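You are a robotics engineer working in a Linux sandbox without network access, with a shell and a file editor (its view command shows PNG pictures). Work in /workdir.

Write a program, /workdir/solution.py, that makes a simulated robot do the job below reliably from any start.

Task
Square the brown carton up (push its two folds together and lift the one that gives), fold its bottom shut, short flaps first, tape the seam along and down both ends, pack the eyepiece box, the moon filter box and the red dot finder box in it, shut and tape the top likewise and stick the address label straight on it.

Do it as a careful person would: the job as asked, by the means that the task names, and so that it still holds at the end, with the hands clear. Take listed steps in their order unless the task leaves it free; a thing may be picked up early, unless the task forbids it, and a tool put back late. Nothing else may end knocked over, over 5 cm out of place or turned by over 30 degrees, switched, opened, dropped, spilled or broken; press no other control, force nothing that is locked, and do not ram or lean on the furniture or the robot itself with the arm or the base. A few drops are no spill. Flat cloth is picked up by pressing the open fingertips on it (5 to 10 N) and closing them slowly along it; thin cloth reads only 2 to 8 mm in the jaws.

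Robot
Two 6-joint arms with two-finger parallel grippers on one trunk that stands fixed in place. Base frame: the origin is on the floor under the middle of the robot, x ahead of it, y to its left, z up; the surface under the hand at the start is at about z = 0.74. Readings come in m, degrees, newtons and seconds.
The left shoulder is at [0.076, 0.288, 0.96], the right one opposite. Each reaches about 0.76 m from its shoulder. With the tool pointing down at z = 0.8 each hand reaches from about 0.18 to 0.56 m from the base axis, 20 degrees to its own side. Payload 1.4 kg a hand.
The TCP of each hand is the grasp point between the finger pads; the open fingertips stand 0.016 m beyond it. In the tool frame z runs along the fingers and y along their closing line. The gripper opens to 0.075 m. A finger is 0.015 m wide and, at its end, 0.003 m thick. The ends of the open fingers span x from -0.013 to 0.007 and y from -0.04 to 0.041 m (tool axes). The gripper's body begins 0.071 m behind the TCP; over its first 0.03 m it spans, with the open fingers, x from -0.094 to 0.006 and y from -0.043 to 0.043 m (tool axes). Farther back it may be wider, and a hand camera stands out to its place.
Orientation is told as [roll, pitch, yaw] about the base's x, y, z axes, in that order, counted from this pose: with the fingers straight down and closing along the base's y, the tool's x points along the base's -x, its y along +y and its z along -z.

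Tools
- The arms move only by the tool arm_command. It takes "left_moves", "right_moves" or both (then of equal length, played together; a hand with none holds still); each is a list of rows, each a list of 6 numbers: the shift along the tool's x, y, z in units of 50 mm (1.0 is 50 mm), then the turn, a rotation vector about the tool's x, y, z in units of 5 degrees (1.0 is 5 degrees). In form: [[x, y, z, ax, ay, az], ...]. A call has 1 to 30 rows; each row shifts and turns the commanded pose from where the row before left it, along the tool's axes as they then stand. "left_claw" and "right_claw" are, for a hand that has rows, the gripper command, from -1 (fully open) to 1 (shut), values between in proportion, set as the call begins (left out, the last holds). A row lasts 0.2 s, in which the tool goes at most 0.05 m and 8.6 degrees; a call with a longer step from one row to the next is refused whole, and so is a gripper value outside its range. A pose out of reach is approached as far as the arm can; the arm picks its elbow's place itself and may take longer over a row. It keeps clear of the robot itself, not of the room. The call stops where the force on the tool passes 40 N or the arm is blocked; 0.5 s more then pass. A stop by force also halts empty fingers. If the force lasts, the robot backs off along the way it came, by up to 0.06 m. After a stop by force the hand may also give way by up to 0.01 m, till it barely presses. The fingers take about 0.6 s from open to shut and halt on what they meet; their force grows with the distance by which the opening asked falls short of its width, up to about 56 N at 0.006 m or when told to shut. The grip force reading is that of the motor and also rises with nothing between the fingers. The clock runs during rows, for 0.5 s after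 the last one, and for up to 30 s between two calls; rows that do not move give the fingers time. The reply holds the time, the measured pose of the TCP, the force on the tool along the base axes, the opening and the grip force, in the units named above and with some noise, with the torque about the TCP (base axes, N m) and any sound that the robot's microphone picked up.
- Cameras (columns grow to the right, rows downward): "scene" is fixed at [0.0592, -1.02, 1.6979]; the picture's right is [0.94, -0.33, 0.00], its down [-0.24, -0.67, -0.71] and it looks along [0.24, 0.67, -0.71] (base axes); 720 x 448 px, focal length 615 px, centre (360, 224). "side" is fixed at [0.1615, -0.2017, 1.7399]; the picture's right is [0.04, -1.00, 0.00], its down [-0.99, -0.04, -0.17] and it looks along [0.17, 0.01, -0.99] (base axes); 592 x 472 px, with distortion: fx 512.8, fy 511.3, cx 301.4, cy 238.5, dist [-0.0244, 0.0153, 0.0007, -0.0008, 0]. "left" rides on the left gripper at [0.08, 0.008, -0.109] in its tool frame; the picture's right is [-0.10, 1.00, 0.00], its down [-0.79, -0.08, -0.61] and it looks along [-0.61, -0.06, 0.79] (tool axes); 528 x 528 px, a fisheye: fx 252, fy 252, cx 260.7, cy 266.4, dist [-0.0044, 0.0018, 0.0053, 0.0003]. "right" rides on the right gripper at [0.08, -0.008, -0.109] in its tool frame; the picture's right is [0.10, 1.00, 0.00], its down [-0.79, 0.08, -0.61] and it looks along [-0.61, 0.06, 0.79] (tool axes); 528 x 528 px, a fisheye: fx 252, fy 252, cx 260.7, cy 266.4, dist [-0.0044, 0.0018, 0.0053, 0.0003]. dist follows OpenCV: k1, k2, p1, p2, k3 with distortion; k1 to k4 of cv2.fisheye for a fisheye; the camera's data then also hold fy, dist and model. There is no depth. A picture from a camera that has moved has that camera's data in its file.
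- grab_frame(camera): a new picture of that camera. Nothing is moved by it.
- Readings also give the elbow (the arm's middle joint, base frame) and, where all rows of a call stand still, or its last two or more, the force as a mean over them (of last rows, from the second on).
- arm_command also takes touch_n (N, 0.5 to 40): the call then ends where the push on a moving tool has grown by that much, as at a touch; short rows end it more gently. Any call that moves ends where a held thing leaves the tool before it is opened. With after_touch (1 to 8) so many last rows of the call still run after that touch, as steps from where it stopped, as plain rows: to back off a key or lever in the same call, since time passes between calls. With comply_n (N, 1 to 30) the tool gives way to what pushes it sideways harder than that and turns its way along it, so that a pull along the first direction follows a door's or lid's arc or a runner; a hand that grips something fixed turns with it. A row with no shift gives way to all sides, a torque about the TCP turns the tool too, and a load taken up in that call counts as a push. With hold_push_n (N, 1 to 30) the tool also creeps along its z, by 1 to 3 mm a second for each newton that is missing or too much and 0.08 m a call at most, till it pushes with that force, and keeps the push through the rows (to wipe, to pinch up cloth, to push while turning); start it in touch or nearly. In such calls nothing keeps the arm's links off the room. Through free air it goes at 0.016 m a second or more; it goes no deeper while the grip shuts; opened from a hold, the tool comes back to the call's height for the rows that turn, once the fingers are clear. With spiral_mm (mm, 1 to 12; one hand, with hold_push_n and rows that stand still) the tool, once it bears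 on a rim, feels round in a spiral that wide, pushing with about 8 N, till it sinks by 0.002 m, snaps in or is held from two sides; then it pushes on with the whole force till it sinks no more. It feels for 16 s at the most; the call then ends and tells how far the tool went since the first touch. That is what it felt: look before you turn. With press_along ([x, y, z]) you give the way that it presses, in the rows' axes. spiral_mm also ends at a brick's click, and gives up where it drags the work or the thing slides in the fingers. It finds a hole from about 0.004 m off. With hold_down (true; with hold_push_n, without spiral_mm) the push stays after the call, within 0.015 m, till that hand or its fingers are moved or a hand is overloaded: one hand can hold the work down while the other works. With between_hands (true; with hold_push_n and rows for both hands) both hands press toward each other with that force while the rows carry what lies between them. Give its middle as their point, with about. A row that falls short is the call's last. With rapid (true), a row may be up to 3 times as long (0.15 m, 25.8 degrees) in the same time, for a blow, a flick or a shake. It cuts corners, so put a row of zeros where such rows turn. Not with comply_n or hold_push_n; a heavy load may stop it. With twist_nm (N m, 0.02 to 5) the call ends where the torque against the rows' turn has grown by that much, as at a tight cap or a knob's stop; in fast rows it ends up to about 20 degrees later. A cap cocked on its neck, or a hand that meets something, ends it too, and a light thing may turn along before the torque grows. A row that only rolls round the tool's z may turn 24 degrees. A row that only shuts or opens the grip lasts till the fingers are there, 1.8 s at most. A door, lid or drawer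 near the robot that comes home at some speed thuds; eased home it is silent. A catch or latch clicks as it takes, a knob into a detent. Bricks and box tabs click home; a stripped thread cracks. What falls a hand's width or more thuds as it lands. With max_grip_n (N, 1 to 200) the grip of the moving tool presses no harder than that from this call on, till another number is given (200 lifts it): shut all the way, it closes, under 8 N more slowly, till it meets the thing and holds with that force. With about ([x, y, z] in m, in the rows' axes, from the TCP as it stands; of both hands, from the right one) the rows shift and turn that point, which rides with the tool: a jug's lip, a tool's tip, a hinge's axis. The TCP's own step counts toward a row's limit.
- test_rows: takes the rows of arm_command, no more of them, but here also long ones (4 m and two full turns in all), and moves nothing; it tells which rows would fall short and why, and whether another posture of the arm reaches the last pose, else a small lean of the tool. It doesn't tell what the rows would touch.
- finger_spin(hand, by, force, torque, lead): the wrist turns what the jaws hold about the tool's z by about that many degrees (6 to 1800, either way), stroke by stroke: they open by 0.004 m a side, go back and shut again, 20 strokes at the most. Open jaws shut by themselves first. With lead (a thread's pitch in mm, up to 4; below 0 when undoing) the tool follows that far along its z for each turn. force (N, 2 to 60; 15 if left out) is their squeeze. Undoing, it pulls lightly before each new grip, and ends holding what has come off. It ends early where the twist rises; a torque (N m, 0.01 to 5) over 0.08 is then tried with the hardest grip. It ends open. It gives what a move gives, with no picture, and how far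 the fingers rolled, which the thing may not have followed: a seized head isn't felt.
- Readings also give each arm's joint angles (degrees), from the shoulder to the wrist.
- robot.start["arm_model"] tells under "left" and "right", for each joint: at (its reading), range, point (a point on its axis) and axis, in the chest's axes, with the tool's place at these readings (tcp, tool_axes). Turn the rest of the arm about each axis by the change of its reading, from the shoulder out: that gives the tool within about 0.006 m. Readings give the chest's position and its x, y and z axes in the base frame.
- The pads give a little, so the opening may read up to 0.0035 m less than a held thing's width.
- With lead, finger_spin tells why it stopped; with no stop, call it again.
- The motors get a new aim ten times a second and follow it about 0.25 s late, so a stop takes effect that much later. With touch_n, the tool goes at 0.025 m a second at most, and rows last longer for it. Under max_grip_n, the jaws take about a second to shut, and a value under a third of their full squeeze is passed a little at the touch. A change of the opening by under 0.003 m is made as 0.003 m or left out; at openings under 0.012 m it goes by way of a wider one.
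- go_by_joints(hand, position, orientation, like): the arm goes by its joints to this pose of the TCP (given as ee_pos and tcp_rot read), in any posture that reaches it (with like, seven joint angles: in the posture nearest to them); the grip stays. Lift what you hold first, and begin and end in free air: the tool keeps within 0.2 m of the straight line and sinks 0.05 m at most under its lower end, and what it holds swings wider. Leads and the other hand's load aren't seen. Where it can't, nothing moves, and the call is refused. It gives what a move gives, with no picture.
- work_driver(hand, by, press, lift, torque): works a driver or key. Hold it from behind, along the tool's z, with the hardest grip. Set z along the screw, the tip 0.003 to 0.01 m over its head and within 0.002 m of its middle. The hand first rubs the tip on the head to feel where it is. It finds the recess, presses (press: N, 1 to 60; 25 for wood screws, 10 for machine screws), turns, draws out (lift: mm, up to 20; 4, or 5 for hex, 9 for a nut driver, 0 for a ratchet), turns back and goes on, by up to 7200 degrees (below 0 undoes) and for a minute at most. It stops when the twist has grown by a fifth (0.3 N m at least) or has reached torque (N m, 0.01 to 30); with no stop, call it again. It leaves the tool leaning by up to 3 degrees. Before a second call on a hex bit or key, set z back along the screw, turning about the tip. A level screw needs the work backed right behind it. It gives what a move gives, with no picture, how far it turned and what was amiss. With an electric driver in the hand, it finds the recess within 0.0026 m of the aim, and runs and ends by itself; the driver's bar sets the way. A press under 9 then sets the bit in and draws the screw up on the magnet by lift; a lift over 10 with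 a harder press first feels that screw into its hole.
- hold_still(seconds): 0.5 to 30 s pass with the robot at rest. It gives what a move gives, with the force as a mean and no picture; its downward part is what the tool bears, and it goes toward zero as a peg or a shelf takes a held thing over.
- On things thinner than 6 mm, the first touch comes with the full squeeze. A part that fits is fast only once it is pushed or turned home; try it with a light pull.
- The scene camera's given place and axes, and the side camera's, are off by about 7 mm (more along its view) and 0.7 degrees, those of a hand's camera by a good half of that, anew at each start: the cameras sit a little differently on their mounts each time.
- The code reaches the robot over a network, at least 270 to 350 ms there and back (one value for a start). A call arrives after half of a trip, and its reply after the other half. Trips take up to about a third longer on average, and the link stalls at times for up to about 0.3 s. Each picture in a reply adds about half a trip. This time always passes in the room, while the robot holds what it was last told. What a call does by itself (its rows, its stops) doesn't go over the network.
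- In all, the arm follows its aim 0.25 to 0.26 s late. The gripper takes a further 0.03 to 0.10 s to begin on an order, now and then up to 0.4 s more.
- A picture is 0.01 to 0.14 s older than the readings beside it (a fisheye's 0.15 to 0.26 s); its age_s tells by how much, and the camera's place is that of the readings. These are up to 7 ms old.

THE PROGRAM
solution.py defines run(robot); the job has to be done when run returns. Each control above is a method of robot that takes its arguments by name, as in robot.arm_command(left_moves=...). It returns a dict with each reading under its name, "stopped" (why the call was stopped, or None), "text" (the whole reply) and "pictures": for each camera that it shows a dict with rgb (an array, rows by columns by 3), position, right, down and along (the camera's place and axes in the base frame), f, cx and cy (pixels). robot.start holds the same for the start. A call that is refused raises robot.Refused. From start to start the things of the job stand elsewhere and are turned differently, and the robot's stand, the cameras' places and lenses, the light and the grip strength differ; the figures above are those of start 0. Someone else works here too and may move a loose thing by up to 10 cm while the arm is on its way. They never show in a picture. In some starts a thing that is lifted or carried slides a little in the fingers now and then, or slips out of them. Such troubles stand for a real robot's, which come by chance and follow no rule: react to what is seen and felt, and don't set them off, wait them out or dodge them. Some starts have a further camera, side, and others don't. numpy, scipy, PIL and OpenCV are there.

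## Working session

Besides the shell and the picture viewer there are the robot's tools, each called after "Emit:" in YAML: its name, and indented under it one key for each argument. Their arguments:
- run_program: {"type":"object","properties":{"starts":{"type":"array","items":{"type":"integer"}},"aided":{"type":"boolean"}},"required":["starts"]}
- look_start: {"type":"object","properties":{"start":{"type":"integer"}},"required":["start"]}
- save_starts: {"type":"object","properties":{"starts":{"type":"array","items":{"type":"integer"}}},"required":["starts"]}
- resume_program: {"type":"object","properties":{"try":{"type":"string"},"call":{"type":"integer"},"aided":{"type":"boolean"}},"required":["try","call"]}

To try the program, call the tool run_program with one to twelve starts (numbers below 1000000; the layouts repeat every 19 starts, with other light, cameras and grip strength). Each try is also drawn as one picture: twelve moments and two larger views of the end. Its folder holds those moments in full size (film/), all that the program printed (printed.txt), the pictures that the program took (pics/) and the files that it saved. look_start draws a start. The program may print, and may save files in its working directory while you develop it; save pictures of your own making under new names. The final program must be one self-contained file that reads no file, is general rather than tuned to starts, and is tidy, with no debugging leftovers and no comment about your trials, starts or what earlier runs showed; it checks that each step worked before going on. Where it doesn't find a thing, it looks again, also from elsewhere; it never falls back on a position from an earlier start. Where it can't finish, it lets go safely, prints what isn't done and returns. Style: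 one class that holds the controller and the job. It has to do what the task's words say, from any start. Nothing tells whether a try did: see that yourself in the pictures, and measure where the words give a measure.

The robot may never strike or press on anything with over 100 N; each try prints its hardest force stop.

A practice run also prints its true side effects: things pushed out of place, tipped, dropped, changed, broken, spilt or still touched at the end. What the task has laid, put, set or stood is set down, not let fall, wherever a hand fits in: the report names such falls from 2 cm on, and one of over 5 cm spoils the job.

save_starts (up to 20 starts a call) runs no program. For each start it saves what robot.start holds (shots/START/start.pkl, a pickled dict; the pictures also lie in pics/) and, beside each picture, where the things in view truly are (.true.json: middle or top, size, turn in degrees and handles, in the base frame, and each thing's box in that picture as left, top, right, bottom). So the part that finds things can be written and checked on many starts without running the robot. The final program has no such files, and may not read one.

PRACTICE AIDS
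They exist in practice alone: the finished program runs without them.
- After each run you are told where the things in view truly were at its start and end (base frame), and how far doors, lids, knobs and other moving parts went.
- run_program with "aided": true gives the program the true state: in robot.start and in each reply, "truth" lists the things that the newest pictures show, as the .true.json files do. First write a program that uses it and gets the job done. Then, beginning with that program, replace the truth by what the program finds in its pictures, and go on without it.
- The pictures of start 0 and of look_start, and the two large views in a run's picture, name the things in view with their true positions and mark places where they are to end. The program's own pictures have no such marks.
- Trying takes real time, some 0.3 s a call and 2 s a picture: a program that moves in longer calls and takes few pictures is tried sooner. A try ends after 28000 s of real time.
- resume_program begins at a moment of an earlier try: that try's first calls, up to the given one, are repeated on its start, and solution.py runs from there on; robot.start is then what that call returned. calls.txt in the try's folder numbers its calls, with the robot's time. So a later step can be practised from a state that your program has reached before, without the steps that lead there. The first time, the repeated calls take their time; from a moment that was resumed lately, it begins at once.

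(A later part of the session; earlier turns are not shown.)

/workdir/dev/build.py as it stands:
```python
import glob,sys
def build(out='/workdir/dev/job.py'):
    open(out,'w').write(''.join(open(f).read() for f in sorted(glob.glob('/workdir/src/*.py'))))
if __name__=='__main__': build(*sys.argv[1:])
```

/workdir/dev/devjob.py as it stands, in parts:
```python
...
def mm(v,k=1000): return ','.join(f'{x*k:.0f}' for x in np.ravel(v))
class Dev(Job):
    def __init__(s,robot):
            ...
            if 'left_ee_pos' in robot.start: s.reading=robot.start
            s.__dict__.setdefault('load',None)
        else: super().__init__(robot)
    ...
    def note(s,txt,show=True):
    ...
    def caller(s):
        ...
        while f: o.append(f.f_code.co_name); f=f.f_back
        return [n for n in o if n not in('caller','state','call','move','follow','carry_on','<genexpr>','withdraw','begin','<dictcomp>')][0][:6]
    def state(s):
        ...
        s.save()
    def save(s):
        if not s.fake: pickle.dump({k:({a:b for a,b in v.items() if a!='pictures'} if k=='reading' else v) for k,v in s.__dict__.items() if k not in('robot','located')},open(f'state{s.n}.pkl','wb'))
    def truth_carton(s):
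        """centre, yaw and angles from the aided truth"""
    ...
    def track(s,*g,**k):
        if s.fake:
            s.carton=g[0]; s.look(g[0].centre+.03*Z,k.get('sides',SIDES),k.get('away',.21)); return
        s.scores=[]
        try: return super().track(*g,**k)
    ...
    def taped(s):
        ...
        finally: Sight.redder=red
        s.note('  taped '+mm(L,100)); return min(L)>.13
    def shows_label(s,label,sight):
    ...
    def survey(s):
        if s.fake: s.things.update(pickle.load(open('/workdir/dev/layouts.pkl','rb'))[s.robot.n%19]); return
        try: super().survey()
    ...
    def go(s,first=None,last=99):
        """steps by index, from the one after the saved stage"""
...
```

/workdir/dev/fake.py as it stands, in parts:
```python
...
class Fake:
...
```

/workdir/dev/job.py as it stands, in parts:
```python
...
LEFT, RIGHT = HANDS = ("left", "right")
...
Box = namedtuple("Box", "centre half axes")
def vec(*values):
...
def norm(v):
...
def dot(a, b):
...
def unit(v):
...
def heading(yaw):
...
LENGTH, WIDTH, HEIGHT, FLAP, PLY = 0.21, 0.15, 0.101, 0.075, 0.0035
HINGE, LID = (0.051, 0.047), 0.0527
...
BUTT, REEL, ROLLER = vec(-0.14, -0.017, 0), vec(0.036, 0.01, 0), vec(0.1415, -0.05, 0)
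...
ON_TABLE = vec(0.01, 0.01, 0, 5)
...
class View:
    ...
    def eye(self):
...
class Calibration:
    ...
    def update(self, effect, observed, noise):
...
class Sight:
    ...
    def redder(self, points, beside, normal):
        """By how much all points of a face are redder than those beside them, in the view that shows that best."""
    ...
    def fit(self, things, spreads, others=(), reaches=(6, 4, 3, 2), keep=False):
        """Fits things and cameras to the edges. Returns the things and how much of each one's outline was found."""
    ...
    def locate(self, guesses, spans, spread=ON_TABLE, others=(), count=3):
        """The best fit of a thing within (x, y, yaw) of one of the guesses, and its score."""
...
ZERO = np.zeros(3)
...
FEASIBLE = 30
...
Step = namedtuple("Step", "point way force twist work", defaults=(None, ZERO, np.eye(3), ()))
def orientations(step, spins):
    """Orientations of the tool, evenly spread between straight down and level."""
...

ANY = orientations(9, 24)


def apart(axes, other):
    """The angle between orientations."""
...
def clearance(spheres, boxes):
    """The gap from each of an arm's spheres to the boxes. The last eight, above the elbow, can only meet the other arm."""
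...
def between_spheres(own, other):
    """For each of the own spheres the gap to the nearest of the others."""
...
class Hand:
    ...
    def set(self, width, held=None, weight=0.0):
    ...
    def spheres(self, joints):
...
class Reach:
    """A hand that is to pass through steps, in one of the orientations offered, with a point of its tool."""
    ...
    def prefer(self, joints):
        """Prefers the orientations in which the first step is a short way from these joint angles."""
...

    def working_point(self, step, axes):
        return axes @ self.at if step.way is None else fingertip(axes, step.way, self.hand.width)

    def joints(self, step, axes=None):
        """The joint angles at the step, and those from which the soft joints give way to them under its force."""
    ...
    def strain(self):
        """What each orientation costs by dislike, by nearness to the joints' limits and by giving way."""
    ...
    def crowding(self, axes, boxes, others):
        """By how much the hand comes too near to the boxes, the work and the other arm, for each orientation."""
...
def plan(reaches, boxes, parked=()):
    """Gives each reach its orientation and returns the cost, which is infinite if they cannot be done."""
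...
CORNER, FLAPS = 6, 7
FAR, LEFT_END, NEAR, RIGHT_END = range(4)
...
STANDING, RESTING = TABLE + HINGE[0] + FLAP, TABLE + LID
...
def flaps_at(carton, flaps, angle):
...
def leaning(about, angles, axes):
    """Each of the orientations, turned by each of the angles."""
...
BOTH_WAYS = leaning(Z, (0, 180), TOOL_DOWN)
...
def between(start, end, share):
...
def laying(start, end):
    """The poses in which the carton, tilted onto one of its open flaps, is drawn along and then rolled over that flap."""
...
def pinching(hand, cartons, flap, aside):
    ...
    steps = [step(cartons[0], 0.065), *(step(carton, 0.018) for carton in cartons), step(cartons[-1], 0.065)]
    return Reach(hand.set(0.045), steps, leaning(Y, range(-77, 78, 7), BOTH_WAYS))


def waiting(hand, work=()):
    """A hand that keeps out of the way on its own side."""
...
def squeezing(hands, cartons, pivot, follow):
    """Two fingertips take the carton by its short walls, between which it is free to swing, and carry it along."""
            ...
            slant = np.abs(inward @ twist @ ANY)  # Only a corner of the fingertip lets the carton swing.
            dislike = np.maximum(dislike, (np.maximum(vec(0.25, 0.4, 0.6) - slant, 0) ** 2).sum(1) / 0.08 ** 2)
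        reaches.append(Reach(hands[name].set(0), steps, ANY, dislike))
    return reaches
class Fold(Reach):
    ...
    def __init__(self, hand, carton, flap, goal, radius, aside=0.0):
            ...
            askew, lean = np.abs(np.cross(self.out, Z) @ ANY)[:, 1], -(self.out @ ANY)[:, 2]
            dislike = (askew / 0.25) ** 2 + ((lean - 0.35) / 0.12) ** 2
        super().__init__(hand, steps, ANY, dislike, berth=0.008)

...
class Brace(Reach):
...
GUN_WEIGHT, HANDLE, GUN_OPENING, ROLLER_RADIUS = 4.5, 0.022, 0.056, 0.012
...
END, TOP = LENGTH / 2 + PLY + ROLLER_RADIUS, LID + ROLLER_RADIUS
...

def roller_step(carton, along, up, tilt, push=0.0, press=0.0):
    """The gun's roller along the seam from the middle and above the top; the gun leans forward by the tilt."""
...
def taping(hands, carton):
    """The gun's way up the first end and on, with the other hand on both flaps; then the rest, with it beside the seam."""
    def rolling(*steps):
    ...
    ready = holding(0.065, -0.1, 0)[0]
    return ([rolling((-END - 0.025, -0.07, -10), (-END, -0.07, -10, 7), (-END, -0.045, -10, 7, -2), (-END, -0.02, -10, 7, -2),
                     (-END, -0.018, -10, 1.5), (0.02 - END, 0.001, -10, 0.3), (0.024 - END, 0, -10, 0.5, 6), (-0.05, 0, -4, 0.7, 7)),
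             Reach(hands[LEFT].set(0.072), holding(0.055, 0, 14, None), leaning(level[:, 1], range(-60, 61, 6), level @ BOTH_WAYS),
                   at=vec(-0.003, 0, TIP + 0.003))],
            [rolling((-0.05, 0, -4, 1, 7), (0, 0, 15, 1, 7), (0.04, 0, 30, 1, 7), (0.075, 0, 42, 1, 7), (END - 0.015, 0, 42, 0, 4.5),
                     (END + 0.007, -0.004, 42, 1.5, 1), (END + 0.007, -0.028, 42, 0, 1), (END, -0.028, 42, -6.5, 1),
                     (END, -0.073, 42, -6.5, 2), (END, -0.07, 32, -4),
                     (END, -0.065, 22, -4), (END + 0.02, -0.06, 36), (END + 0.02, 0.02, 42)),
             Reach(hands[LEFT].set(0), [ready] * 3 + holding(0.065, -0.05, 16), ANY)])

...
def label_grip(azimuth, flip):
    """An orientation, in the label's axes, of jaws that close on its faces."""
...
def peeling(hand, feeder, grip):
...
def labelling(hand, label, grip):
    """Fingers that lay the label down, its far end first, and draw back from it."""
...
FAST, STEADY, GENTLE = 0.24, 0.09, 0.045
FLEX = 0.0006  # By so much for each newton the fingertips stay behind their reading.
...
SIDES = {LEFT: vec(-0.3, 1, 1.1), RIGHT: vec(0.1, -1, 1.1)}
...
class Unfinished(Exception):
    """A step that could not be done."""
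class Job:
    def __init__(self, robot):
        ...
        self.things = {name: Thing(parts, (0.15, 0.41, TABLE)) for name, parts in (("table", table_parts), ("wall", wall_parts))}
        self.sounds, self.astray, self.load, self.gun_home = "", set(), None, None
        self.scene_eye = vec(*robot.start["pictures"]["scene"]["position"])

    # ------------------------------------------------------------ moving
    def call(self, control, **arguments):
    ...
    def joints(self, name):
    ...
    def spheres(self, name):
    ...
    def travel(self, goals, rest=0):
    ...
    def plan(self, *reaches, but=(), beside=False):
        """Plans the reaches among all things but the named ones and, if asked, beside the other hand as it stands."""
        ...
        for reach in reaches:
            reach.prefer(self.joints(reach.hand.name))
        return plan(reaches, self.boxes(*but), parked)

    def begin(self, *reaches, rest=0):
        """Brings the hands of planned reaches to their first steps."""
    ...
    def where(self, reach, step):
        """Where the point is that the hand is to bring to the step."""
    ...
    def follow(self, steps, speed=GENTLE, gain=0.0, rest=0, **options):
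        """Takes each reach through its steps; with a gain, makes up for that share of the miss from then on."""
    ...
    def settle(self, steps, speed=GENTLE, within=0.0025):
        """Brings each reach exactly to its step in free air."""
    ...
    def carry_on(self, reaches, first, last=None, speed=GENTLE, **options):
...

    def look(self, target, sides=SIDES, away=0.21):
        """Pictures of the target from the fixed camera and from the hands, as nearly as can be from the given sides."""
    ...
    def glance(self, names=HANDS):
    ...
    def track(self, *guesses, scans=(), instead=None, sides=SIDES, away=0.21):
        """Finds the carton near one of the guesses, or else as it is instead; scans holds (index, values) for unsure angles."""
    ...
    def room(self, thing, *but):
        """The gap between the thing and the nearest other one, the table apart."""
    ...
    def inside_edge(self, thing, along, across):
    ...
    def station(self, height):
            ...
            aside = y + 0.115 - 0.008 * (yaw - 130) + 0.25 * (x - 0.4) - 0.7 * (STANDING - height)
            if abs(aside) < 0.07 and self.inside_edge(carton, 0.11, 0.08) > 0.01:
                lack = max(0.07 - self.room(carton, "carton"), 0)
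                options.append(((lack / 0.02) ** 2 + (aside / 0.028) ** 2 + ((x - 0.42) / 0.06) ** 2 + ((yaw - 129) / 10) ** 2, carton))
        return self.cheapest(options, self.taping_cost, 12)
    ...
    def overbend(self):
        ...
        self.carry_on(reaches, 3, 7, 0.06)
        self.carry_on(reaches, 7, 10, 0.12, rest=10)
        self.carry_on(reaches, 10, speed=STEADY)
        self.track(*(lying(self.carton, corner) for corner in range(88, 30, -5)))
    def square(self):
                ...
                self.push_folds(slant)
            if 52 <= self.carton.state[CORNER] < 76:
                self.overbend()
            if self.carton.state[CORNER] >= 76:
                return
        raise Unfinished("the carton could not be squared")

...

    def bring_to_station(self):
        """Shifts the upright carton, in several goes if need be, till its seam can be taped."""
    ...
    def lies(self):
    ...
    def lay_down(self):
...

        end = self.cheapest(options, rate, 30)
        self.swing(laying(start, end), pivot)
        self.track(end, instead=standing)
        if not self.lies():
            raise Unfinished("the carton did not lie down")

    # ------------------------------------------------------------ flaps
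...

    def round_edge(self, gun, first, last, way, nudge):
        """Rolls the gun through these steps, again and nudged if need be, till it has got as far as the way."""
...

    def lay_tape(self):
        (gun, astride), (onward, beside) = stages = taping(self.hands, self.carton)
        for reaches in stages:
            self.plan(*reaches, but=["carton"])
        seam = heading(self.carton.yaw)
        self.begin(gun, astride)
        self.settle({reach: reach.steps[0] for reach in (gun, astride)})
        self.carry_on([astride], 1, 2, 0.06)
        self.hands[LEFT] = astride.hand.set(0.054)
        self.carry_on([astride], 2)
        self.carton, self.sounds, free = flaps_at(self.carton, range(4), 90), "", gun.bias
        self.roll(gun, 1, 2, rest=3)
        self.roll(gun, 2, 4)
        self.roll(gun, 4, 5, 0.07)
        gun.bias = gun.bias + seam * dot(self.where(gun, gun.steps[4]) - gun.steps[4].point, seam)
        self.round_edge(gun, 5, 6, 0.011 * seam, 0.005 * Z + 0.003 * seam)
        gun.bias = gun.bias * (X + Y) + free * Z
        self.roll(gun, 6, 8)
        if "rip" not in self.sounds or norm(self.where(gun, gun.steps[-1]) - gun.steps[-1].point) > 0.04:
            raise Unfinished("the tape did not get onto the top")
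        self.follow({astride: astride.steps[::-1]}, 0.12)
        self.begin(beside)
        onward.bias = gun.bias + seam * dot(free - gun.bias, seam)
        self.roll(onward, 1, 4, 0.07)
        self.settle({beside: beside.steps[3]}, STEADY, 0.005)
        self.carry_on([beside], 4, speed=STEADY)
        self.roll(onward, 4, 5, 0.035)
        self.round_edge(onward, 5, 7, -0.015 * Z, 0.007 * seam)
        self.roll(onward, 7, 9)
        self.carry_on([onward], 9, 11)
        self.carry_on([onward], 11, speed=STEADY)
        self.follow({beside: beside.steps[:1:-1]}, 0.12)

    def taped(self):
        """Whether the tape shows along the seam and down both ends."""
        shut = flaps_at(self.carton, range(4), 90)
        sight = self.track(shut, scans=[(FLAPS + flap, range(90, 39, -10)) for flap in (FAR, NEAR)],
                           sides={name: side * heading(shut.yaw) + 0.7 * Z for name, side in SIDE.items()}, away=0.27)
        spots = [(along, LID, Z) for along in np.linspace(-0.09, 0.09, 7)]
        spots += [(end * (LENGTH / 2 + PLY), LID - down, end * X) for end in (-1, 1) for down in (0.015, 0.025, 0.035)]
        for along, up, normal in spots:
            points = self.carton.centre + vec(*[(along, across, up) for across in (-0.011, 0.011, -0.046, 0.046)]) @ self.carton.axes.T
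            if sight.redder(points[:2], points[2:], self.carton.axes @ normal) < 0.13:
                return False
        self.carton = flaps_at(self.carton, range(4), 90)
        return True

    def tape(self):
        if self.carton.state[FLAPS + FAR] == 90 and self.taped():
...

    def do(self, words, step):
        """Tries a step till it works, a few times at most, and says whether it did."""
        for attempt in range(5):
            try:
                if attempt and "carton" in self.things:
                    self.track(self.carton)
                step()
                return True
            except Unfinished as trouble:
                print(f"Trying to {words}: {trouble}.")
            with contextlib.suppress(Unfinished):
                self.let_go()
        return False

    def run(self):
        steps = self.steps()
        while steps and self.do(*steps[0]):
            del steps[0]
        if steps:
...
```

```bash
cd /workdir && rm -rf /tmp/src_071 && cp -r src /tmp/src_071 && cat > /tmp/e1.py <<'EOF'
import sys; sys.path.insert(0,'/workdir/tools')
from ed import *
# 1 overbend
sub('g','''        self.carry_on(reaches, 7, 10, 0.12, rest=10)
''','''        self.carry_on(reaches, 7, 10, 0.12)
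        self.call("hold_still", seconds=8 if self.carton.state[CORNER] > 70 else 3)
''')
sub('g','''            if 52 <= self.carton.state[CORNER] < 76:
                self.overbend()
            if self.carton.state[CORNER] >= 76:
                return
        raise Unfinished("the carton could not be squared")''','''            if 52 <= self.carton.state[CORNER] < 81:
                self.overbend()
            if self.carton.state[CORNER] >= 81:
                return
        if self.carton.state[CORNER] < 76:
            raise Unfinished("the carton could not be squared")''')
# 2 fold lean, shunning, wrist
sub('d','''ANY = orientations(9, 24)
''','''ANY = orientations(9, 24)
ANY_LEAN = np.degrees(np.arccos(-ANY[:, 2, 2]))
''')
sub('e','''            dislike = (askew / 0.25) ** 2 + ((lean - 0.35) / 0.12) ** 2
''','''            dislike = (askew / 0.25) ** 2 + ((lean - 0.35) / 0.12) ** 2 + (np.maximum(ANY_LEAN - 50, 0) / 8) ** 2
''')
sub('d','''    def working_point(self, step, axes):
''','''    def shun(self, failed):
        """Dislikes the orientations near those of reaches in which this hand has failed."""
        for reach in failed:
            self.dislike = self.dislike + 6 * np.exp(-(apart(self.offered, reach.axes) / 25) ** 2) * (reach.hand.name == self.hand.name)

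    def working_point(self, step, axes):
''')
sub('f','''            reach.prefer(self.joints(reach.hand.name))
        return plan(''','''            reach.prefer(self.joints(reach.hand.name))
            reach.shun(self.failed)
        return plan(''')
sub('f','''        self.sounds, self.astray, self.load, self.gun_home = "", set(), None, None
''','''        self.sounds, self.astray, self.load, self.gun_home = "", set(), None, None
        self.begun, self.failed = (), ()
''')
swap('f','def begin','''
    def approach(self, reaches, rest=0):
        """Brings the hands of planned reaches to their first steps."""
        if any(reach.axes is None for reach in reaches):
            raise Unfinished("the hands cannot get at the work")
        self.hands.update({reach.hand.name: reach.hand for reach in reaches})
        self.travel({reach.hand.name: reach.joints(reach.steps[0])[0] for reach in reaches}, rest)

    def begin(self, *reaches):
        """Begins a piece of work, and keeps its reaches in mind in case it fails."""
        self.approach(reaches)
        self.begun = reaches
''')
swap('f','def look','''
    def face(self, target, sides, away):
        """Turns the hands' cameras to the target, as nearly as can be from the given sides."""
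        at, reaches = vec(0.04, 0, away), []
        for name, side in sides.items():
            toward = ANY @ unit(vec(0.08, 0, -0.109) - at)
            reaches.append(Reach(self.hands[name], [Step(target)], ANY, 12 * (1 - toward @ unit(side)), at, 0.03))
            reaches[-1].prefer(self.joints(name))
        line = Rotation.align_vectors([self.scene_eye - target], [X])[0].as_matrix()
        parked = [self.spheres(name) for name in HANDS if name not in sides]
        for clear in ([Box(target + 0.3 * line[:, 0], vec(0.3, 0.04, 0.04), line)], []):
            if plan(reaches, self.boxes() + clear, parked) < FEASIBLE:
                self.approach(reaches, rest=1)
                return

    def look(self, target, sides=SIDES, away=0.21):
        self.face(target, sides, away)
        return self.glance(sides)
''')
swap('g','def do','''
    def do(self, words, step):
        """Tries a step till it works, a few times at most and each time in another way, and says whether it did."""
        self.failed = ()
        for attempt in range(5):
            try:
                self.begun = ()
                if attempt and "carton" in self.things:
                    self.track(self.carton)
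                step()
                return True
            except Unfinished as trouble:
                print(f"Trying to {words}: {trouble}.")
            self.failed += self.begun
            with contextlib.suppress(Unfinished):
                self.let_go()
        return False
''')
sub('e','''    return Reach(hand.set(0.045), steps, leaning(Y, range(-77, 78, 7), BOTH_WAYS))
''','''    reach = Reach(hand.set(0.045), steps, leaning(Y, range(-77, 78, 7), BOTH_WAYS))
    wrist = np.degrees(reach.joints(steps[1], reach.offered)[0][:, 4])
    reach.dislike += np.nan_to_num(np.maximum(abs(wrist - 90) - 45, 0) / 10) ** 2
    return reach
''')
# 3, 4 taping
sub('e','''    return ([rolling((-END - 0.025, -0.07, -10), (-END, -0.07, -10, 7), (-END, -0.045, -10, 7, -2), (-END, -0.02, -10, 7, -2),
                     (-END, -0.018, -10, 1.5), (0.02 - END, 0.001, -10, 0.3), (0.024 - END, 0, -10, 0.5, 6), (-0.05, 0, -4, 0.7, 7)),
''','''    return ([rolling((-END - 0.025, 0.015, -10), (-END - 0.025, -0.07, -10), (-END, -0.07, -10, 7), (-END, -0.047, -10, 7, -2),
                     (-END, -0.024, -10, 7, -2), (-END, -0.018, -10, 1.5), (0.02 - END, 0.001, -10, 0.3),
                     (0.024 - END, 0, -10, 0.5, 6), (-0.05, 0, -4, 0.7, 7)),
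''')
sub('e','''            [rolling((-0.05, 0, -4, 1, 7), (0, 0, 15, 1, 7), (0.04, 0, 30, 1, 7), (0.075, 0, 42, 1, 7), (END - 0.015, 0, 42, 0, 4.5),
                     (END + 0.007, -0.004, 42, 1.5, 1), (END + 0.007, -0.028, 42, 0, 1), (END, -0.028, 42, -6.5, 1),
                     (END, -0.073, 42, -6.5, 2), (END, -0.07, 32, -4),
                     (END, -0.065, 22, -4), (END + 0.02, -0.06, 36), (END + 0.02, 0.02, 42)),
''','''            [rolling((-0.05, 0, -4, 1, 7), (0, 0, 15, 1, 7), (0.04, 0, 30, 1, 7), (0.075, 0, 42, 1, 7),
                     (END - ROLLER_RADIUS, 0, 42, 0, 6), (END, -0.026, 42), (END, -0.026, 42, -6.5, 1), (END, -0.076, 42, -6.5, 2),
                     (END, -0.07, 32, -4), (END, -0.065, 22, -4), (END + 0.02, -0.06, 36), (END + 0.02, 0.02, 42)),
''')
swap('g','def roll','''
    def line_up(self, *guns):
        """Looks along the seam at the gun, and makes up for how far its roller truly is to one side."""
        arm, holding, across = self.arm(RIGHT), self.hands[RIGHT], heading(self.carton.yaw + 90)
        roller = arm.tcp + arm.axes @ guns[0].at
        gun = Thing(partial(placed, self.held(RIGHT).boxes, -roller, np.eye(3)), roller, colour="red")
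        self.face(roller + 0.04 * Z, {LEFT: heading(self.carton.yaw) + 0.8 * Z}, 0.2)
        self.hands[RIGHT] = holding.set(holding.width)
        sight = self.glance([LEFT])
        self.hands[RIGHT] = holding
        spread = vec(0.012, 0.012, 0.008, 3, 3, 3)
        carton, carton_score = sight.locate([self.carton], (0.014, 0.014, 0), others=gun.boxes)
        gun, gun_score = sight.locate([gun], (0.03, 0.03, 0), spread, carton.boxes)
        (carton, gun), scores = sight.fit([carton, gun], [ON_TABLE, spread], reaches=(3, 2, 2))
        if min(scores) > 0.3:
            error = ((gun.centre - carton.centre) @ carton.axes[:, 1] - (roller - self.carton.centre) @ across) * across
            for reach in guns:
                reach.at = reach.at + error @ arm.axes
        return carton, gun, scores, roller

    def roll(self, gun, steps, speed=GENTLE, rest=0):
        """Rolls the gun through the steps and steers it back onto the seam after each."""
        across = heading(self.carton.yaw + 90)
        for step in steps:
            self.follow({gun: [step]}, speed, 0.7 * np.outer(across, across), rest)
''')
swap('g','def round_edge','''
    def roll_onto_top(self, gun, below, above):
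        """Feels for the wall at the step below its edge, and rolls round that edge, higher each time it catches."""
        seam, lift = heading(self.carton.yaw), 0
        self.roll(gun, [below], 0.07)
        start = self.where(gun, below)
        gun.bias = gun.bias + seam * dot(start - below.point, seam)
        for lift in range(4):
            self.follow({gun: [above._replace(point=above.point + lift * (0.005 * Z + 0.003 * seam))]}, 0.03)
            if dot(self.where(gun, above) - start, seam) > 0.011:
                return
        raise Unfinished("the gun's roller caught on an edge")

    def roll_off_top(self, gun, edge):
        """Rolls on till the roller drops off the top, and takes its last place there for the edge."""
        seam, top = heading(self.carton.yaw), self.where(gun, edge)
        for shift in np.arange(-0.024, 0.045, 0.011):
            self.roll(gun, [edge._replace(point=edge.point + shift * seam)])
            if self.where(gun, edge)[2] < top[2] - 0.008:
                miss = top + FLEX * 6 * Z - edge.point
                gun.bias = gun.bias + seam * dot(miss, seam) + Z * miss[2]
                return
            top = self.where(gun, edge)
        raise Unfinished("the gun's roller did not get off the top")
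''')
swap('g','def lay_tape','''
    def lay_tape(self):
        (gun, astride), (onward, beside) = stages = taping(self.hands, self.carton)
        for reaches in stages:
            self.plan(*reaches, but=["carton"])
        seam = heading(self.carton.yaw)
        self.begin(gun, astride)
        self.settle({gun: gun.steps[0]})
        self.line_up(gun, onward)
        self.begin(astride)
        self.settle({gun: gun.steps[1], astride: astride.steps[0]}, STEADY)
        self.carry_on([astride], 1, 2, 0.06)
        self.hands[LEFT] = astride.hand.set(0.054)
        self.carry_on([astride], 2)
        self.carton, self.sounds, free = flaps_at(self.carton, range(4), 90), "", gun.bias
        self.roll(gun, gun.steps[2:3], rest=3)
        self.roll(gun, gun.steps[3:5])
        self.roll_onto_top(gun, *gun.steps[5:7])
        self.roll(gun, gun.steps[7:])
        if "rip" not in self.sounds or norm(self.where(gun, gun.steps[-1]) - gun.steps[-1].point) > 0.04:
            raise Unfinished("the tape did not get onto the top")
        self.follow({astride: astride.steps[::-1]}, 0.12)
        self.line_up(onward)
        self.begin(beside)
        onward.bias = gun.bias + seam * dot(free - gun.bias, seam)
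        self.roll(onward, onward.steps[1:4], 0.07)
        self.settle({beside: beside.steps[3]}, STEADY, 0.005)
        self.carry_on([beside], 4, speed=STEADY)
        self.roll_off_top(onward, onward.steps[4])
        self.roll(onward, onward.steps[5:8])
        self.carry_on([onward], 8, 10)
        self.carry_on([onward], 10, speed=STEADY)
        self.follow({beside: beside.steps[:1:-1]}, 0.12)
''')
sub('g','''        seam, lift = heading(self.carton.yaw), 0
''','''        seam = heading(self.carton.yaw)
''')
# 5 taped
swap('g','def taped','''
    def taped(self):
        """Whether the tape shows along the seam and down the end where it was cut."""
        shut = flaps_at(self.carton, range(4), 90)
        sight = self.track(shut, scans=[(FLAPS + flap, range(90, 39, -10)) for flap in (FAR, NEAR)],
                           sides={**SIDES, LEFT: heading(shut.yaw) + 0.7 * Z}, away=0.25)
        spots = [(along, LID, Z) for along in np.linspace(-0.09, 0.09, 7)]
        spots += [(LENGTH / 2 + PLY, LID - down, X) for down in (0.015, 0.025, 0.035)]
        for along, up, normal in spots:
            points = self.carton.centre + vec(*[(along, across, up) for across in (-0.011, 0.011, -0.046, 0.046)]) @ self.carton.axes.T
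            if sight.redder(points[:2], points[2:], self.carton.axes @ normal) < 0.2:
                return False
        self.carton = flaps_at(self.carton, range(4), 90)
        return True
''')
# 6 far layouts
sub('e','''            dislike = np.maximum(dislike, (np.maximum(vec(0.25, 0.4, 0.6) - slant, 0) ** 2).sum(1) / 0.08 ** 2)
''','''            dislike = np.maximum(dislike, (np.maximum(vec(0.25, 0.4, 0.6) - slant, 0) ** 2).sum(1) / (0.08 if pivot.any() else 0.2) ** 2)
''')
sub('g','''            if abs(aside) < 0.07 and self.inside_edge(carton, 0.11, 0.08) > 0.01:
                lack = max(0.07 - self.room(carton, "carton"), 0)
''','''            if abs(aside) < 0.07 and (inside := self.inside_edge(carton, 0.11, 0.08)) > -0.02:
                lack = np.hypot(max(0.07 - self.room(carton, "carton"), 0), max(0.01 - inside, 0))
''')
swap('g','def bring_to_station','''
    def shift(self, target):
        """Shifts the upright carton as far towards the target as the hands can take it in one go."""
        def poses(share):
            return [between(self.carton, target, part) for part in np.linspace(0, share, 4)]

        share = self.cheapest([(12 * (1 - share), share) for share in (1, 0.7, 0.5, 0.3)], lambda share: min(
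            plan(squeezing(self.hands, poses(share), ZERO, follow), self.boxes("carton")) for follow in (1, 0.4)))
        self.swing(poses(share), ZERO)
        self.track(poses(share)[-1])

    def bring_to_station(self):
        for _ in range(4):
            if (cost := self.taping_cost(self.carton)) < 7:
                return
            station = self.station(self.carton.centre[2])
            if cost < self.taping_cost(station) + 4:
                return
            self.shift(station)
        raise Unfinished("the carton could not be brought to where it can be taped")
''')
sub('g','''        end = self.cheapest(options, rate, 30)
        self.swing(laying(start, end), pivot)
        self.track(end, instead=standing)
        if not self.lies():
            raise Unfinished("the carton did not lie down")
''','''        end = self.rated(options, rate, 30)[1]
        if end:
            self.swing(laying(start, end), pivot)
            self.track(end, instead=standing)
        else:
            self.shift(self.station(STANDING))
        if not self.lies():
            raise Unfinished("the carton does not lie yet")
''')
EOF
python /tmp/e1.py && python dev/build.py && cat dev/roller.py && cat dev/dryrun.py && cat dev/wrapper.py
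```

```text
import sys; sys.path.insert(0,'/workdir/dev')
from replay import *
run=sys.argv[1]; a,b=map(int,sys.argv[2:4])
j=job(run,a); L=[]
f=open(f'/workdir/runs/{run}/log.pkl','rb')
while 1:
    try: L.append(pickle.load(f))
    except EOFError: break
T=dict(j.T); held=in_tool(Thing(gun_parts, ZERO), *TAPING_GRIP)
for n,c,aim,r in L:
    for t in r.get('truth') or []: T[t['name'].replace('brown carton ','')]=t
    if not a<=n<=b or c!='arm_command': continue
    j.reading=r; g=lambda k:vec(*T[k]['centre'])
    c=(g('brown carton')+g('back wall'))/2; x=unit((g('left wall')-g('right wall'))*(X+Y)); x*=np.sign(x[1]); A=np.column_stack([x,np.cross(Z,x),Z]); c[2]+=HINGE[0]+PLY
    arm=j.arm(RIGHT); G=arm.axes@held.axes; gc=g('red tape gun') if any(t['name']=='red tape gun' for t in r['truth']) else arm.tcp+arm.axes@held.centre
    v=A.T@G[:,0]; P=lambda p:mm((gc+G@p-c)@A)
    print(n,'roller',P(ROLLER),'blade',P(vec(.13,-.026,0)),'reel',P(REEL),'butt',P(BUTT),f'tilt {np.degrees(np.arctan2(-v[0],-v[2])):.0f}','F',mm((vec(*r['right_force'])+4.5*Z)@A,1),r.get('heard',''))
"""python dev/dryrun.py LAYOUTS [LAST] - kinematic dry run"""
import sys; sys.path.insert(0,'/workdir/dev')
from fake import *; from devjob import *
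for n in map(int,sys.argv[1].split(',')):
    print('LAYOUT',n); j=Dev(Fake(n)); ok=j.go(0,int(sys.argv[2]) if len(sys.argv)>2 else 99); print('->',ok,j.stage,round(j.reading['time']),j.n,round(time.process_time()-j.t0),flush=True)
import sys; sys.path.insert(0,'/workdir/dev')
from devjob import *
def run(robot):
    j=Dev(robot); j.go(); print('stage',j.stage,'calls',j.n,'cpu',round(time.process_time()-j.t0),'wall',round(time.time()-j.w0))
```

```bash
cd /workdir && cat > /tmp/e2.py <<'EOF'
import sys; sys.path.insert(0,'/workdir/tools')
from ed import *
swap('g','def line_up','''
    def line_up(self, *guns):
        """Looks along the seam at the gun, and makes up for how far its roller truly is to one side."""
        arm, held, holding, across = self.arm(RIGHT), self.held(RIGHT), self.hands[RIGHT], heading(self.carton.yaw + 90)
        roller, spread = held.centre + held.axes @ ROLLER, vec(0.012, 0.012, 0.008, 3, 3, 3)
        gun = Thing(partial(placed, held.boxes, -roller, np.eye(3)), roller, colour="red")
        self.face(roller + 0.04 * Z, {LEFT: heading(self.carton.yaw) + 0.8 * Z}, 0.2)
        self.hands[RIGHT] = holding.set(holding.width)
        sight = self.glance([LEFT])
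        self.hands[RIGHT] = holding
        carton = sight.locate([self.carton], (0.014, 0.014, 0), others=gun.boxes)[0]
        gun = sight.locate([gun], (0.03, 0.03, 0), spread, carton.boxes)[0]
        (carton, gun), scores = sight.fit([carton, gun], [ON_TABLE, spread], reaches=(3, 2, 2))
        if min(scores) > 0.3:
            error = (gun.centre - carton.centre) @ carton.axes[:, 1] - (roller - self.carton.centre) @ across
            for reach in guns:
                reach.at = (roller + error * across - arm.tcp) @ arm.axes
        return carton, gun, scores, roller
''')
D='dev/devjob.py'
swap(D,'def begin','''
    def begin(s,*reaches):
        d=lambda r:'-' if r.axes is None else f'{r.hand.name[0]}{r.cost:.1f}/t{np.degrees(np.arccos(-r.axes[2,2])):.0f}a{np.degrees(np.arctan2(-r.axes[1,2],-r.axes[0,2])):.0f}c{np.degrees(np.arctan2(r.axes[1,0],r.axes[0,0])):.0f}'
        s.note(f'  {s.n} {s.caller()} '+' '.join(map(d,reaches)),99>max(r.cost for r in reaches)>(4 if s.fake else 7))
        super().begin(*reaches)
''')
swap(D,'def round_edge','''
    def roll_onto_top(s,gun,a,b):
        try: super().roll_onto_top(gun,a,b)
        except Unfinished:
            if not s.fake: raise
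    def roll_off_top(s,gun,e):
        if s.fake: return s.roll(gun,[e])
        try: super().roll_off_top(gun,e)
        finally: s.note(f'  edge {s.n} bias {mm(gun.bias@s.carton.axes)}',False)
    def true_roller(s):
        T=s.T; g=lambda k:vec(*T[k]['centre'])
        c=(g('brown carton')+g('back wall'))/2; x=unit((g('left wall')-g('right wall'))*(X+Y)); x*=np.sign(x[1]); A=np.column_stack([x,np.cross(Z,x),Z]); c[2]=s.carton.centre[2]
        G=s.held(RIGHT).axes; gc=g('red tape gun'); w=vec(*T['red tape gun']['handles'][0])-gc
        G=Rotation.align_vectors([unit(w)],[unit(G@vec(-.093,-.018,0))])[0].as_matrix()@G
        return (gc+G@ROLLER-c)@A
    def line_up(s,*guns):
        if s.fake: return s.face(s.where(guns[0],guns[0].steps[0])+.04*Z,{LEFT: heading(s.carton.yaw) + 0.8 * Z}, 0.2)
        s.save(); c,g,sc,r=super().line_up(*guns); b=(r-s.carton.centre)@s.carton.axes
        o=f'  lineup {s.n} sc{mm(sc,100)} seen {mm((g.centre-c.centre)@c.axes-b)} turn {mm(g.state[3:6],1)}'
        if 'red tape gun' in s.T: o+=f' true {mm(s.true_roller()-b)}'
        s.note(o)
''')
sub(D,"return min(L)>.13","return min(L)>.2")
sub(D,"s.__dict__.setdefault('load',None)","[s.__dict__.setdefault(k,v) for k,v in dict(load=None,begun=(),failed=()).items()]")
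sub(D,"'withdraw','begin',","'withdraw','begin','approach',")
sub(D,'''        if s.fake: s.things.update(pickle.load(open('/workdir/dev/layouts.pkl','rb'))[s.robot.n%19]); return''','''        if s.fake:
            s.things.update(pickle.load(open('/workdir/dev/layouts.pkl','rb'))[s.robot.n%19]); c=s.things['sign'].centre+vec(-.385,.63,0)
            s.things.update(table=Thing(table_parts,c),wall=Thing(wall_parts,c)); return''')
EOF
python /tmp/e2.py && python dev/build.py && time tools/dry.sh 0,7,10,15 1,11,17,6 18 420
```

```text
/workdir/dev/job.py:708: RuntimeWarning: invalid value encountered in arccos ANY_LEAN = np.degrees(np.arccos(-ANY[:, 2, 2])) 
 0 push_f l5.5 r2.8 bend r5.0 l0.1 swing to 490,-180,818 y-70 swing to 420,-160,793 y123 lay_ta l15.9 Trying to stick the label on: there is no place where the hands can get at the work. CRASH 16: KeyError('dry') at let_go:156 < do:2168 < go:148 -> False 15 880 574 146 
 7 push_f l5.3 r6.6 stand_ l5.5 r0.2 bend r4.8 l0.0 bend l7.0 r4.4 swing to 535,-160,818 y-80 swing l1.3 r4.2 stand_ l4.4 r0.4 take l4.3 Trying to bring it to where it can be taped: there is no place where the hands can get at the work. CRASH 11: KeyError('dry') at let_go:156 < do:2168 < go:148 -> False 10 519 332 122 
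 10 push_f l6.4 r3.4 bend r4.1 l0.0 swing to 490,-180,818 y-70 take l4.5 swing to 420,-180,793 y120 lay_ta l28.7 -> True 18 856 549 175 
 15 push_f l5.3 r2.2 bend r4.3 l0.0 swing to 475,-180,818 y-90 take l6.6 stow l9.6 swing to 380,-120,793 y123 -> True 18 861 555 97 /workdir/dev/job.py:708: RuntimeWarning: invalid value encountered in arccos ANY_LEAN = np.degrees(np.arccos(-ANY[:, 2, 2])) 
 1 push_f l17.7 r6.9 bend r6.1 l0.1 bend l6.8 r0.3 swing to 490,-200,818 y-80 take l7.9 stow l6.5 take l13.2 stow l8.4 take l14.4 stow l14.0 Trying to bring it to where it can be taped: there is no place where the hands can get at the work. CRASH 11: KeyError('dry') at let_go:156 < do:2168 < go:148 -> False 10 540 335 86 
 11 push_f l3.8 r4.5 bend r4.8 l0.0 bend l0.1 r9.7 swing to 490,-120,818 y-70 swing to 440,-80,793 y129 swing l3.3 r13.1 lay_ta l4.0 -> True 18 865 541 117 
 17 push_f l4.0 r2.0 swing to 490,-120,818 y-80 swing to 400,-120,793 y123 lay_ta l7.3 -> True 18 865 561 141 
 6 push_f l5.5 r3.4 swing to 490,-180,818 y-80 swing to 420,-160,793 y123 lay_ta l15.9 -> True 18 854 560 147 
real	9m4.444s
user	16m43.527s
sys	0m28.311s
```

```bash
cd /workdir && cat > /tmp/e3.py <<'EOF'
import sys; sys.path.insert(0,'/workdir/tools')
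from ed import *
sub('d','np.degrees(np.arccos(-ANY[:, 2, 2]))','np.degrees(np.arccos(np.minimum(-ANY[:, 2, 2], 1)))')
sub('dev/devjob.py','''    def save(s):
''','''    def save(s):
        if s.fake and isinstance(s.stage,int): os.makedirs('/tmp/dry',exist_ok=True); pickle.dump(s,open(f'/tmp/dry/{s.robot.n}_{s.stage}.pkl','wb'))
''')
EOF
python /tmp/e3.py; python dev/build.py; cat > dev/dryrun.py <<'EOF'
"""python dev/dryrun.py LAYOUTS[:AFTER_STAGE] [LAST] - kinematic dry run"""
import sys; sys.path.insert(0,'/workdir/dev')
from fake import *; from devjob import *
def dry(n,stage): return pickle.load(open(f'/tmp/dry/{n}_{stage}.pkl','rb'))
if __name__=='__main__':
  for a in sys.argv[1].split(','):
    n,*st=map(int,a.split(':'))
    print('LAYOUT',n); j=dry(n,st[0]) if st else Dev(Fake(n)); j.t0=time.process_time(); ok=j.go(None,int(sys.argv[2]) if len(sys.argv)>2 else 99); print('->',ok,j.stage,round(j.reading['time']),j.n,round(time.process_time()-j.t0),flush=True)
EOF
time tools/dry.sh 0,7 1,10 15 420; python - <<'EOF'
import sys; sys.path.insert(0,'/workdir/dev')
from dryrun import *
L=pickle.load(open('/workdir/dev/layouts.pkl','rb'))
for n in range(19):
    t=L[n]; print(n,*[f'{k[:4]} {mm(t[k].centre[:2])} y{t[k].yaw:.0f}' for k in ('sign','carton','gun','board','feeder')], 'wall',mm(t['sign'].centre[1]+.645))
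EOF
```

```text
 0 push_f l5.5 r2.8 bend r5.0 l0.1 swing to 490,-180,818 y-70 swing to 420,-160,793 y123 lay_ta l15.9 -> True 15 833 546 144 
 7 push_f l5.3 r6.6 stand_ l5.5 r0.2 bend r4.8 l0.0 bend l7.0 r4.4 swing to 535,-160,818 y-80 swing l1.3 r4.2 stand_ l4.4 r0.4 take l4.3 Trying to bring it to where it can be taped: there is no place where the hands can get at the work. CRASH 11: KeyError('dry') at let_go:157 < do:2168 < go:149 -> False 10 519 332 138 
 1 push_f l17.7 r6.9 bend r6.1 l0.1 bend l6.8 r0.3 swing to 490,-200,818 y-80 take l7.9 stow l6.5 take l13.2 stow l8.4 take l14.4 stow l14.0 Trying to bring it to where it can be taped: there is no place where the hands can get at the work. CRASH 11: KeyError('dry') at let_go:157 < do:2168 < go:149 -> False 10 540 335 84 
 10 push_f l6.4 r3.4 bend r4.1 l0.0 swing to 490,-180,818 y-70 take l4.5 swing to 420,-180,793 y120 lay_ta l28.7 -> True 15 797 516 175 
0 sign 608,-255 y0 cart 357,-268 y-67 gun 403,-501 y-4 boar 352,61 y-128 feed 515,108 y-92 wall 390
1 sign 700,-172 y0 cart 426,-282 y-77 gun 527,-507 y-6 boar 451,83 y121 feed 626,132 y-101 wall 473
2 sign 590,-100 y0 cart 366,-119 y-88 gun 390,-428 y-5 boar 358,176 y168 feed 543,246 y-101 wall 545
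3 sign 609,-98 y0 cart 390,-145 y-90 gun 407,-392 y-1 boar 325,185 y93 feed 514,210 y-90 wall 547
4 sign 648,-136 y0 cart 440,-195 y-90 gun 460,-439 y0 boar 428,256 y-99 feed 564,160 y-90 wall 509
5 sign 655,-200 y0 cart 429,-223 y-72 gun 458,-504 y6 boar 416,180 y122 feed 590,117 y-75 wall 445
6 sign 595,-187 y0 cart 390,-245 y-90 gun 408,-488 y-0 boar 316,88 y167 feed 514,110 y-90 wall 458
7 sign 757,-160 y0 cart 516,-171 y-75 gun 561,-511 y-1 boar 449,228 y-101 feed 611,138 y-60 wall 485
8 sign 641,-193 y0 cart 440,-245 y-90 gun 456,-488 y-6 boar 358,209 y-180 feed 564,110 y-90 wall 452
9 sign 640,-170 y0 cart 398,-224 y-79 gun 437,-472 y-3 boar 401,184 y-53 feed 596,121 y-103 wall 475
10 sign 658,-185 y0 cart 492,-219 y-97 gun 473,-481 y-6 boar 355,103 y-86 feed 564,110 y-90 wall 460
11 sign 700,-120 y0 cart 521,-152 y-94 gun 510,-440 y0 boar 426,203 y156 feed 611,180 y-111 wall 525
12 sign 650,-84 y0 cart 387,-180 y-74 gun 451,-406 y-4 boar 441,215 y-84 feed 587,248 y-96 wall 561
13 sign 652,-184 y0 cart 440,-245 y-90 gun 461,-487 y0 boar 393,213 y-148 feed 564,110 y-90 wall 461
14 sign 540,-139 y0 cart 340,-195 y-90 gun 355,-434 y-6 boar 306,165 y178 feed 464,160 y-90 wall 506
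15 sign 555,-201 y0 cart 296,-247 y-90 gun 358,-502 y7 boar 295,59 y77 feed 464,139 y-77 wall 444
16 sign 648,-115 y0 cart 433,-185 y-84 gun 455,-418 y-7 boar 413,295 y-100 feed 566,200 y-81 wall 530
17 sign 608,-185 y0 cart 390,-245 y-90 gun 407,-491 y0 boar 331,108 y-153 feed 514,110 y-90 wall 460
18 sign 590,-150 y0 cart 361,-206 y-64 gun 394,-478 y1 boar 326,206 y39 feed 493,209 y-94 wall 495
real	4m43.784s
user	8m34.347s
sys	0m27.375s
```

```bash
cd /workdir && cat > /tmp/d1.py <<'EOF'
import sys; sys.path.insert(0,'/workdir/dev')
from dryrun import *
def costs(j,c,but=()):
    o=[]
    for way in taping(j.hands,c):
        plan(way,j.boxes('carton',*but)); 
        if way[0].axes is None or way[1].axes is None: o.append('inf('+','.join(f'{plan([r],j.boxes("carton",*but)):.0f}' for r in way)+')')
        else: o.append(f'{way[0].cost:.1f},{way[1].cost:.1f}')
    return ' '.join(o)
for n in (7,1):
    j=dry(n,10); c=j.carton; print(n,'carton',mm(c.centre),c.yaw,costs(j,c),'| nowall',costs(j,c,['wall']), 'edge',j.things['table'].centre[0])
    try:
        st=j.station(RESTING); print(' station',mm(st.centre),st.yaw,costs(j,st))
        for share in (1,.7,.5,.3):
            P=[between(c,st,p) for p in np.linspace(0,share,4)]
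            R=squeezing(j.hands,P,ZERO,1)
            print('  ',share,[round(plan([r],j.boxes('carton')),1) for r in R],[round(plan([r],j.boxes('carton','wall')),1) for r in R],[round(r.strain().min(),1) for r in R])
    except Unfinished as e: print(e)
j=dry(10,13); c=j.carton; print(10,mm(c.centre),c.yaw,costs(j,c),'| nowall',costs(j,c,['wall']))
j=dry(0,15); c=j.carton; print(0,mm(c.centre),c.yaw)
for az in range(-60,46,15):
  for flip in (0,180):
    g=label_grip(az,flip); print(az,flip,[round(x,1) for x in (plan([peeling(j.hands[LEFT],j.things['feeder'],g)],j.boxes('feeder')),plan([peeling(j.hands[LEFT],j.things['feeder'],g)],j.boxes('feeder','wall')),*[plan([labelling(j.hands[LEFT],j.label_place(a),g)],j.boxes(*b)) for a in (.024,-.024) for b in ([],['wall'])])])
EOF
python /tmp/d1.py
```

```text
7 carton 500,-50,793 155.0 inf(inf,0) inf(inf,0) | nowall inf(inf,0) inf(inf,0) edge 0.37193777122969474
 station 500,-90,793 132.0 0.0,0.0 0.0,27.2
   1 [np.float64(0.0), inf] [np.float64(0.0), inf] [np.float64(0.0), np.float64(0.0)]
   0.7 [np.float64(0.0), inf] [np.float64(0.0), inf] [np.float64(0.0), np.float64(0.0)]
   0.5 [np.float64(0.0), inf] [np.float64(0.0), inf] [np.float64(0.0), np.float64(0.0)]
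   0.3 [np.float64(0.0), inf] [np.float64(0.0), inf] [np.float64(0.0), np.float64(0.0)]
1 carton 440,-150,793 155.0 2.6,0.0 inf(inf,0) | nowall 2.6,0.0 inf(inf,0) edge 0.3153077212720289
 station 520,-200,793 120.0 0.0,4.0 0.1,4.6
   1 [np.float64(0.0), inf] [np.float64(0.0), inf] [np.float64(0.0), np.float64(0.0)]
   0.7 [np.float64(0.0), inf] [np.float64(0.0), inf] [np.float64(0.0), np.float64(0.0)]
   0.5 [np.float64(0.0), inf] [np.float64(0.0), inf] [np.float64(0.0), np.float64(0.0)]
   0.3 [np.float64(0.0), inf] [np.float64(0.0), inf] [np.float64(0.0), np.float64(0.0)]
10 420,-180,793 120.0 0.0,0.1 4.5,28.6 | nowall 0.0,0.1 4.5,28.6
0 420,-160,793 123.0
-60 0 [np.float64(2.1), np.float64(2.1), inf, inf, inf, inf]
-60 180 [inf, np.float64(0.9), inf, inf, inf, inf]
-45 0 [np.float64(4.3), np.float64(4.3), np.float64(11.8), np.float64(11.8), inf, inf]
-45 180 [np.float64(10.3), np.float64(0.7), np.float64(18.8), np.float64(18.8), np.float64(0.2), np.float64(0.2)]
-30 0 [np.float64(4.7), np.float64(4.7), np.float64(0.0), np.float64(0.0), np.float64(0.7), np.float64(0.7)]
-30 180 [np.float64(3.2), np.float64(3.2), np.float64(0.7), np.float64(0.7), np.float64(0.0), np.float64(0.0)]
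-15 0 [np.float64(2.5), np.float64(2.5), np.float64(0.1), np.float64(0.1), np.float64(0.0), np.float64(0.0)]
-15 180 [np.float64(4.7), np.float64(4.7), np.float64(0.2), np.float64(0.2), np.float64(0.0), np.float64(0.0)]
0 0 [np.float64(0.7), np.float64(0.7), np.float64(0.2), np.float64(0.2), np.float64(0.1), np.float64(0.1)]
0 180 [np.float64(4.3), np.float64(4.3), np.float64(0.0), np.float64(0.0), np.float64(0.0), np.float64(0.0)]
15 0 [np.float64(0.0), np.float64(0.0), np.float64(0.0), np.float64(0.0), np.float64(0.2), np.float64(0.2)]
15 180 [np.float64(3.1), np.float64(3.1), np.float64(0.2), np.float64(0.2), np.float64(0.1), np.float64(0.1)]
30 0 [np.float64(5.4), np.float64(5.4), np.float64(0.0), np.float64(0.0), np.float64(0.7), np.float64(0.7)]
30 180 [inf, inf, np.float64(0.0), np.float64(0.0), np.float64(0.0), np.float64(0.0)]
45 0 [inf, inf, np.float64(0.2), np.float64(0.2), np.float64(18.8), np.float64(18.8)]
45 180 [inf, inf, np.float64(0.9), np.float64(0.9), np.float64(0.2), np.float64(0.2)]
```

```bash
cd /workdir && cat > /tmp/d2.py <<'EOF'
import sys; sys.path.insert(0,'/workdir/dev')
from dryrun import *
import traceback
j=dry(0,15)
try: j.stick_label()
except Unfinished: print(' < '.join(f.name for f in traceback.extract_tb(sys.exc_info()[2])))
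def why(r,boxes,others):
    st=r.strain(); o=np.argsort(st)[:400]; cr=r.crowding(r.offered[o],boxes,others); c=st[o]+(cr/.003)**2; k=c.argmin(); ax=r.offered[o[k]]
    print('best',c[k],'strain',st[o[k]],'crowd',cr[k],'lean',np.degrees(np.arccos(-ax[2,2])))
    for i in range(max(len(p) for p in [r.steps]+others)):
        step=r.steps[min(i,len(r.steps)-1)]; sp=r.hand.spheres(r.joints(step,ax)[0]); n=len(sp[1])
        g=clearance(sp,boxes+list(step.work)); t=f'  {i} box {g.min()*1000:.0f} @{g.argmin()-n}'
        for p in others:
            q=p[min(i,len(p)-1)]; b=between_spheres(sp,q); b2=between_spheres(q,sp); t+=f' arm {b.min()*1000:.0f} @{b.argmin()-n} vs {b2.argmin()-len(b2)}'
        print(t)
j=dry(10,13); g,b=taping(j.hands,j.carton)[1]; plan([g],j.boxes('carton')); print(g.cost)
why(b,j.boxes('carton'),[[g.hand.spheres(g.joints(s)[0]) for s in g.steps]])
EOF
python /tmp/d2.py; grep -h "lay_ta l" runs/071_start*/trace.txt | head -30
```

```text
<module> < stick_label < park < best_way < cheapest
4.537962859968325
best 28.568275835950477 strain 2.1295302424183618 crowd 0.015425586223602298 lean 63.0
  0 box 124 @-22 arm 144 @-99 vs -38
  1 box 124 @-22 arm 91 @-97 vs -70
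  2 box 124 @-22 arm 72 @-99 vs -66
  3 box 155 @-22 arm 19 @-47 vs -54
  4 box 87 @-22 arm 9 @-14 vs -22
  5 box 3 @-98 arm 12 @-13 vs -22
  6 box 3 @-98 arm 12 @-13 vs -22
  7 box 3 @-98 arm 20 @-47 vs -45
  8 box 3 @-98 arm 25 @-13 vs -22
  9 box 3 @-98 arm 19 @-47 vs -50
  10 box 3 @-98 arm 16 @-13 vs -22
  11 box 3 @-98 arm -3 @-10 vs -22
  185 lay_ta l1.3/t54a101c150
  238 lay_ta l0.2/t72a81c169
  294 lay_ta l0.7/t72a81c169
  350 lay_ta l0.8/t63a95c157
  405 lay_ta l0.2/t72a81c164
  187 lay_ta l1.2/t63a95c141
  265 lay_ta l3.3/t63a105c-180
  601 lay_ta l0.4/t45a103c160
  198 lay_ta l3.6/t72a99c150
  256 lay_ta l2.6/t72a99c150
  317 lay_ta l1.1/t81a95c178
  225 lay_ta l1.0/t63a105c157
```

```bash
cd /workdir && cat > /tmp/d2.py <<'EOF'
import sys; sys.path.insert(0,'/workdir/dev')
from dryrun import *
j=dry(0,15)
for h in HANDS: print(h,mm(j.arm(h).tcp),np.degrees(j.joints(h)))
r=waiting(j.hands[RIGHT]); print(plan([r],j.boxes()), plan([r],j.boxes(),[j.spheres(LEFT)]), r.strain().min())
for k in j.things: print(k, plan([r],j.things[k].boxes))
print(plan([r],TRUNK))
EOF
python /tmp/d2.py
```

```text
left 421,-19,985 [29.316 26.819 80.658 39.21  58.673 24.354]
right 414,-463,945 [-18.06   24.621  82.494  72.235  90.4   -93.68 ]
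0.048943483704846136 0.048943483704846136 0.048943483704846136
table 0.048943483704846136
wall 0.048943483704846136
board 0.048943483704846136
feeder 0.048943483704846136
carton 0.048943483704846136
sign 0.048943483704846136
gun 0.048943483704846136
0.048943483704846136
```

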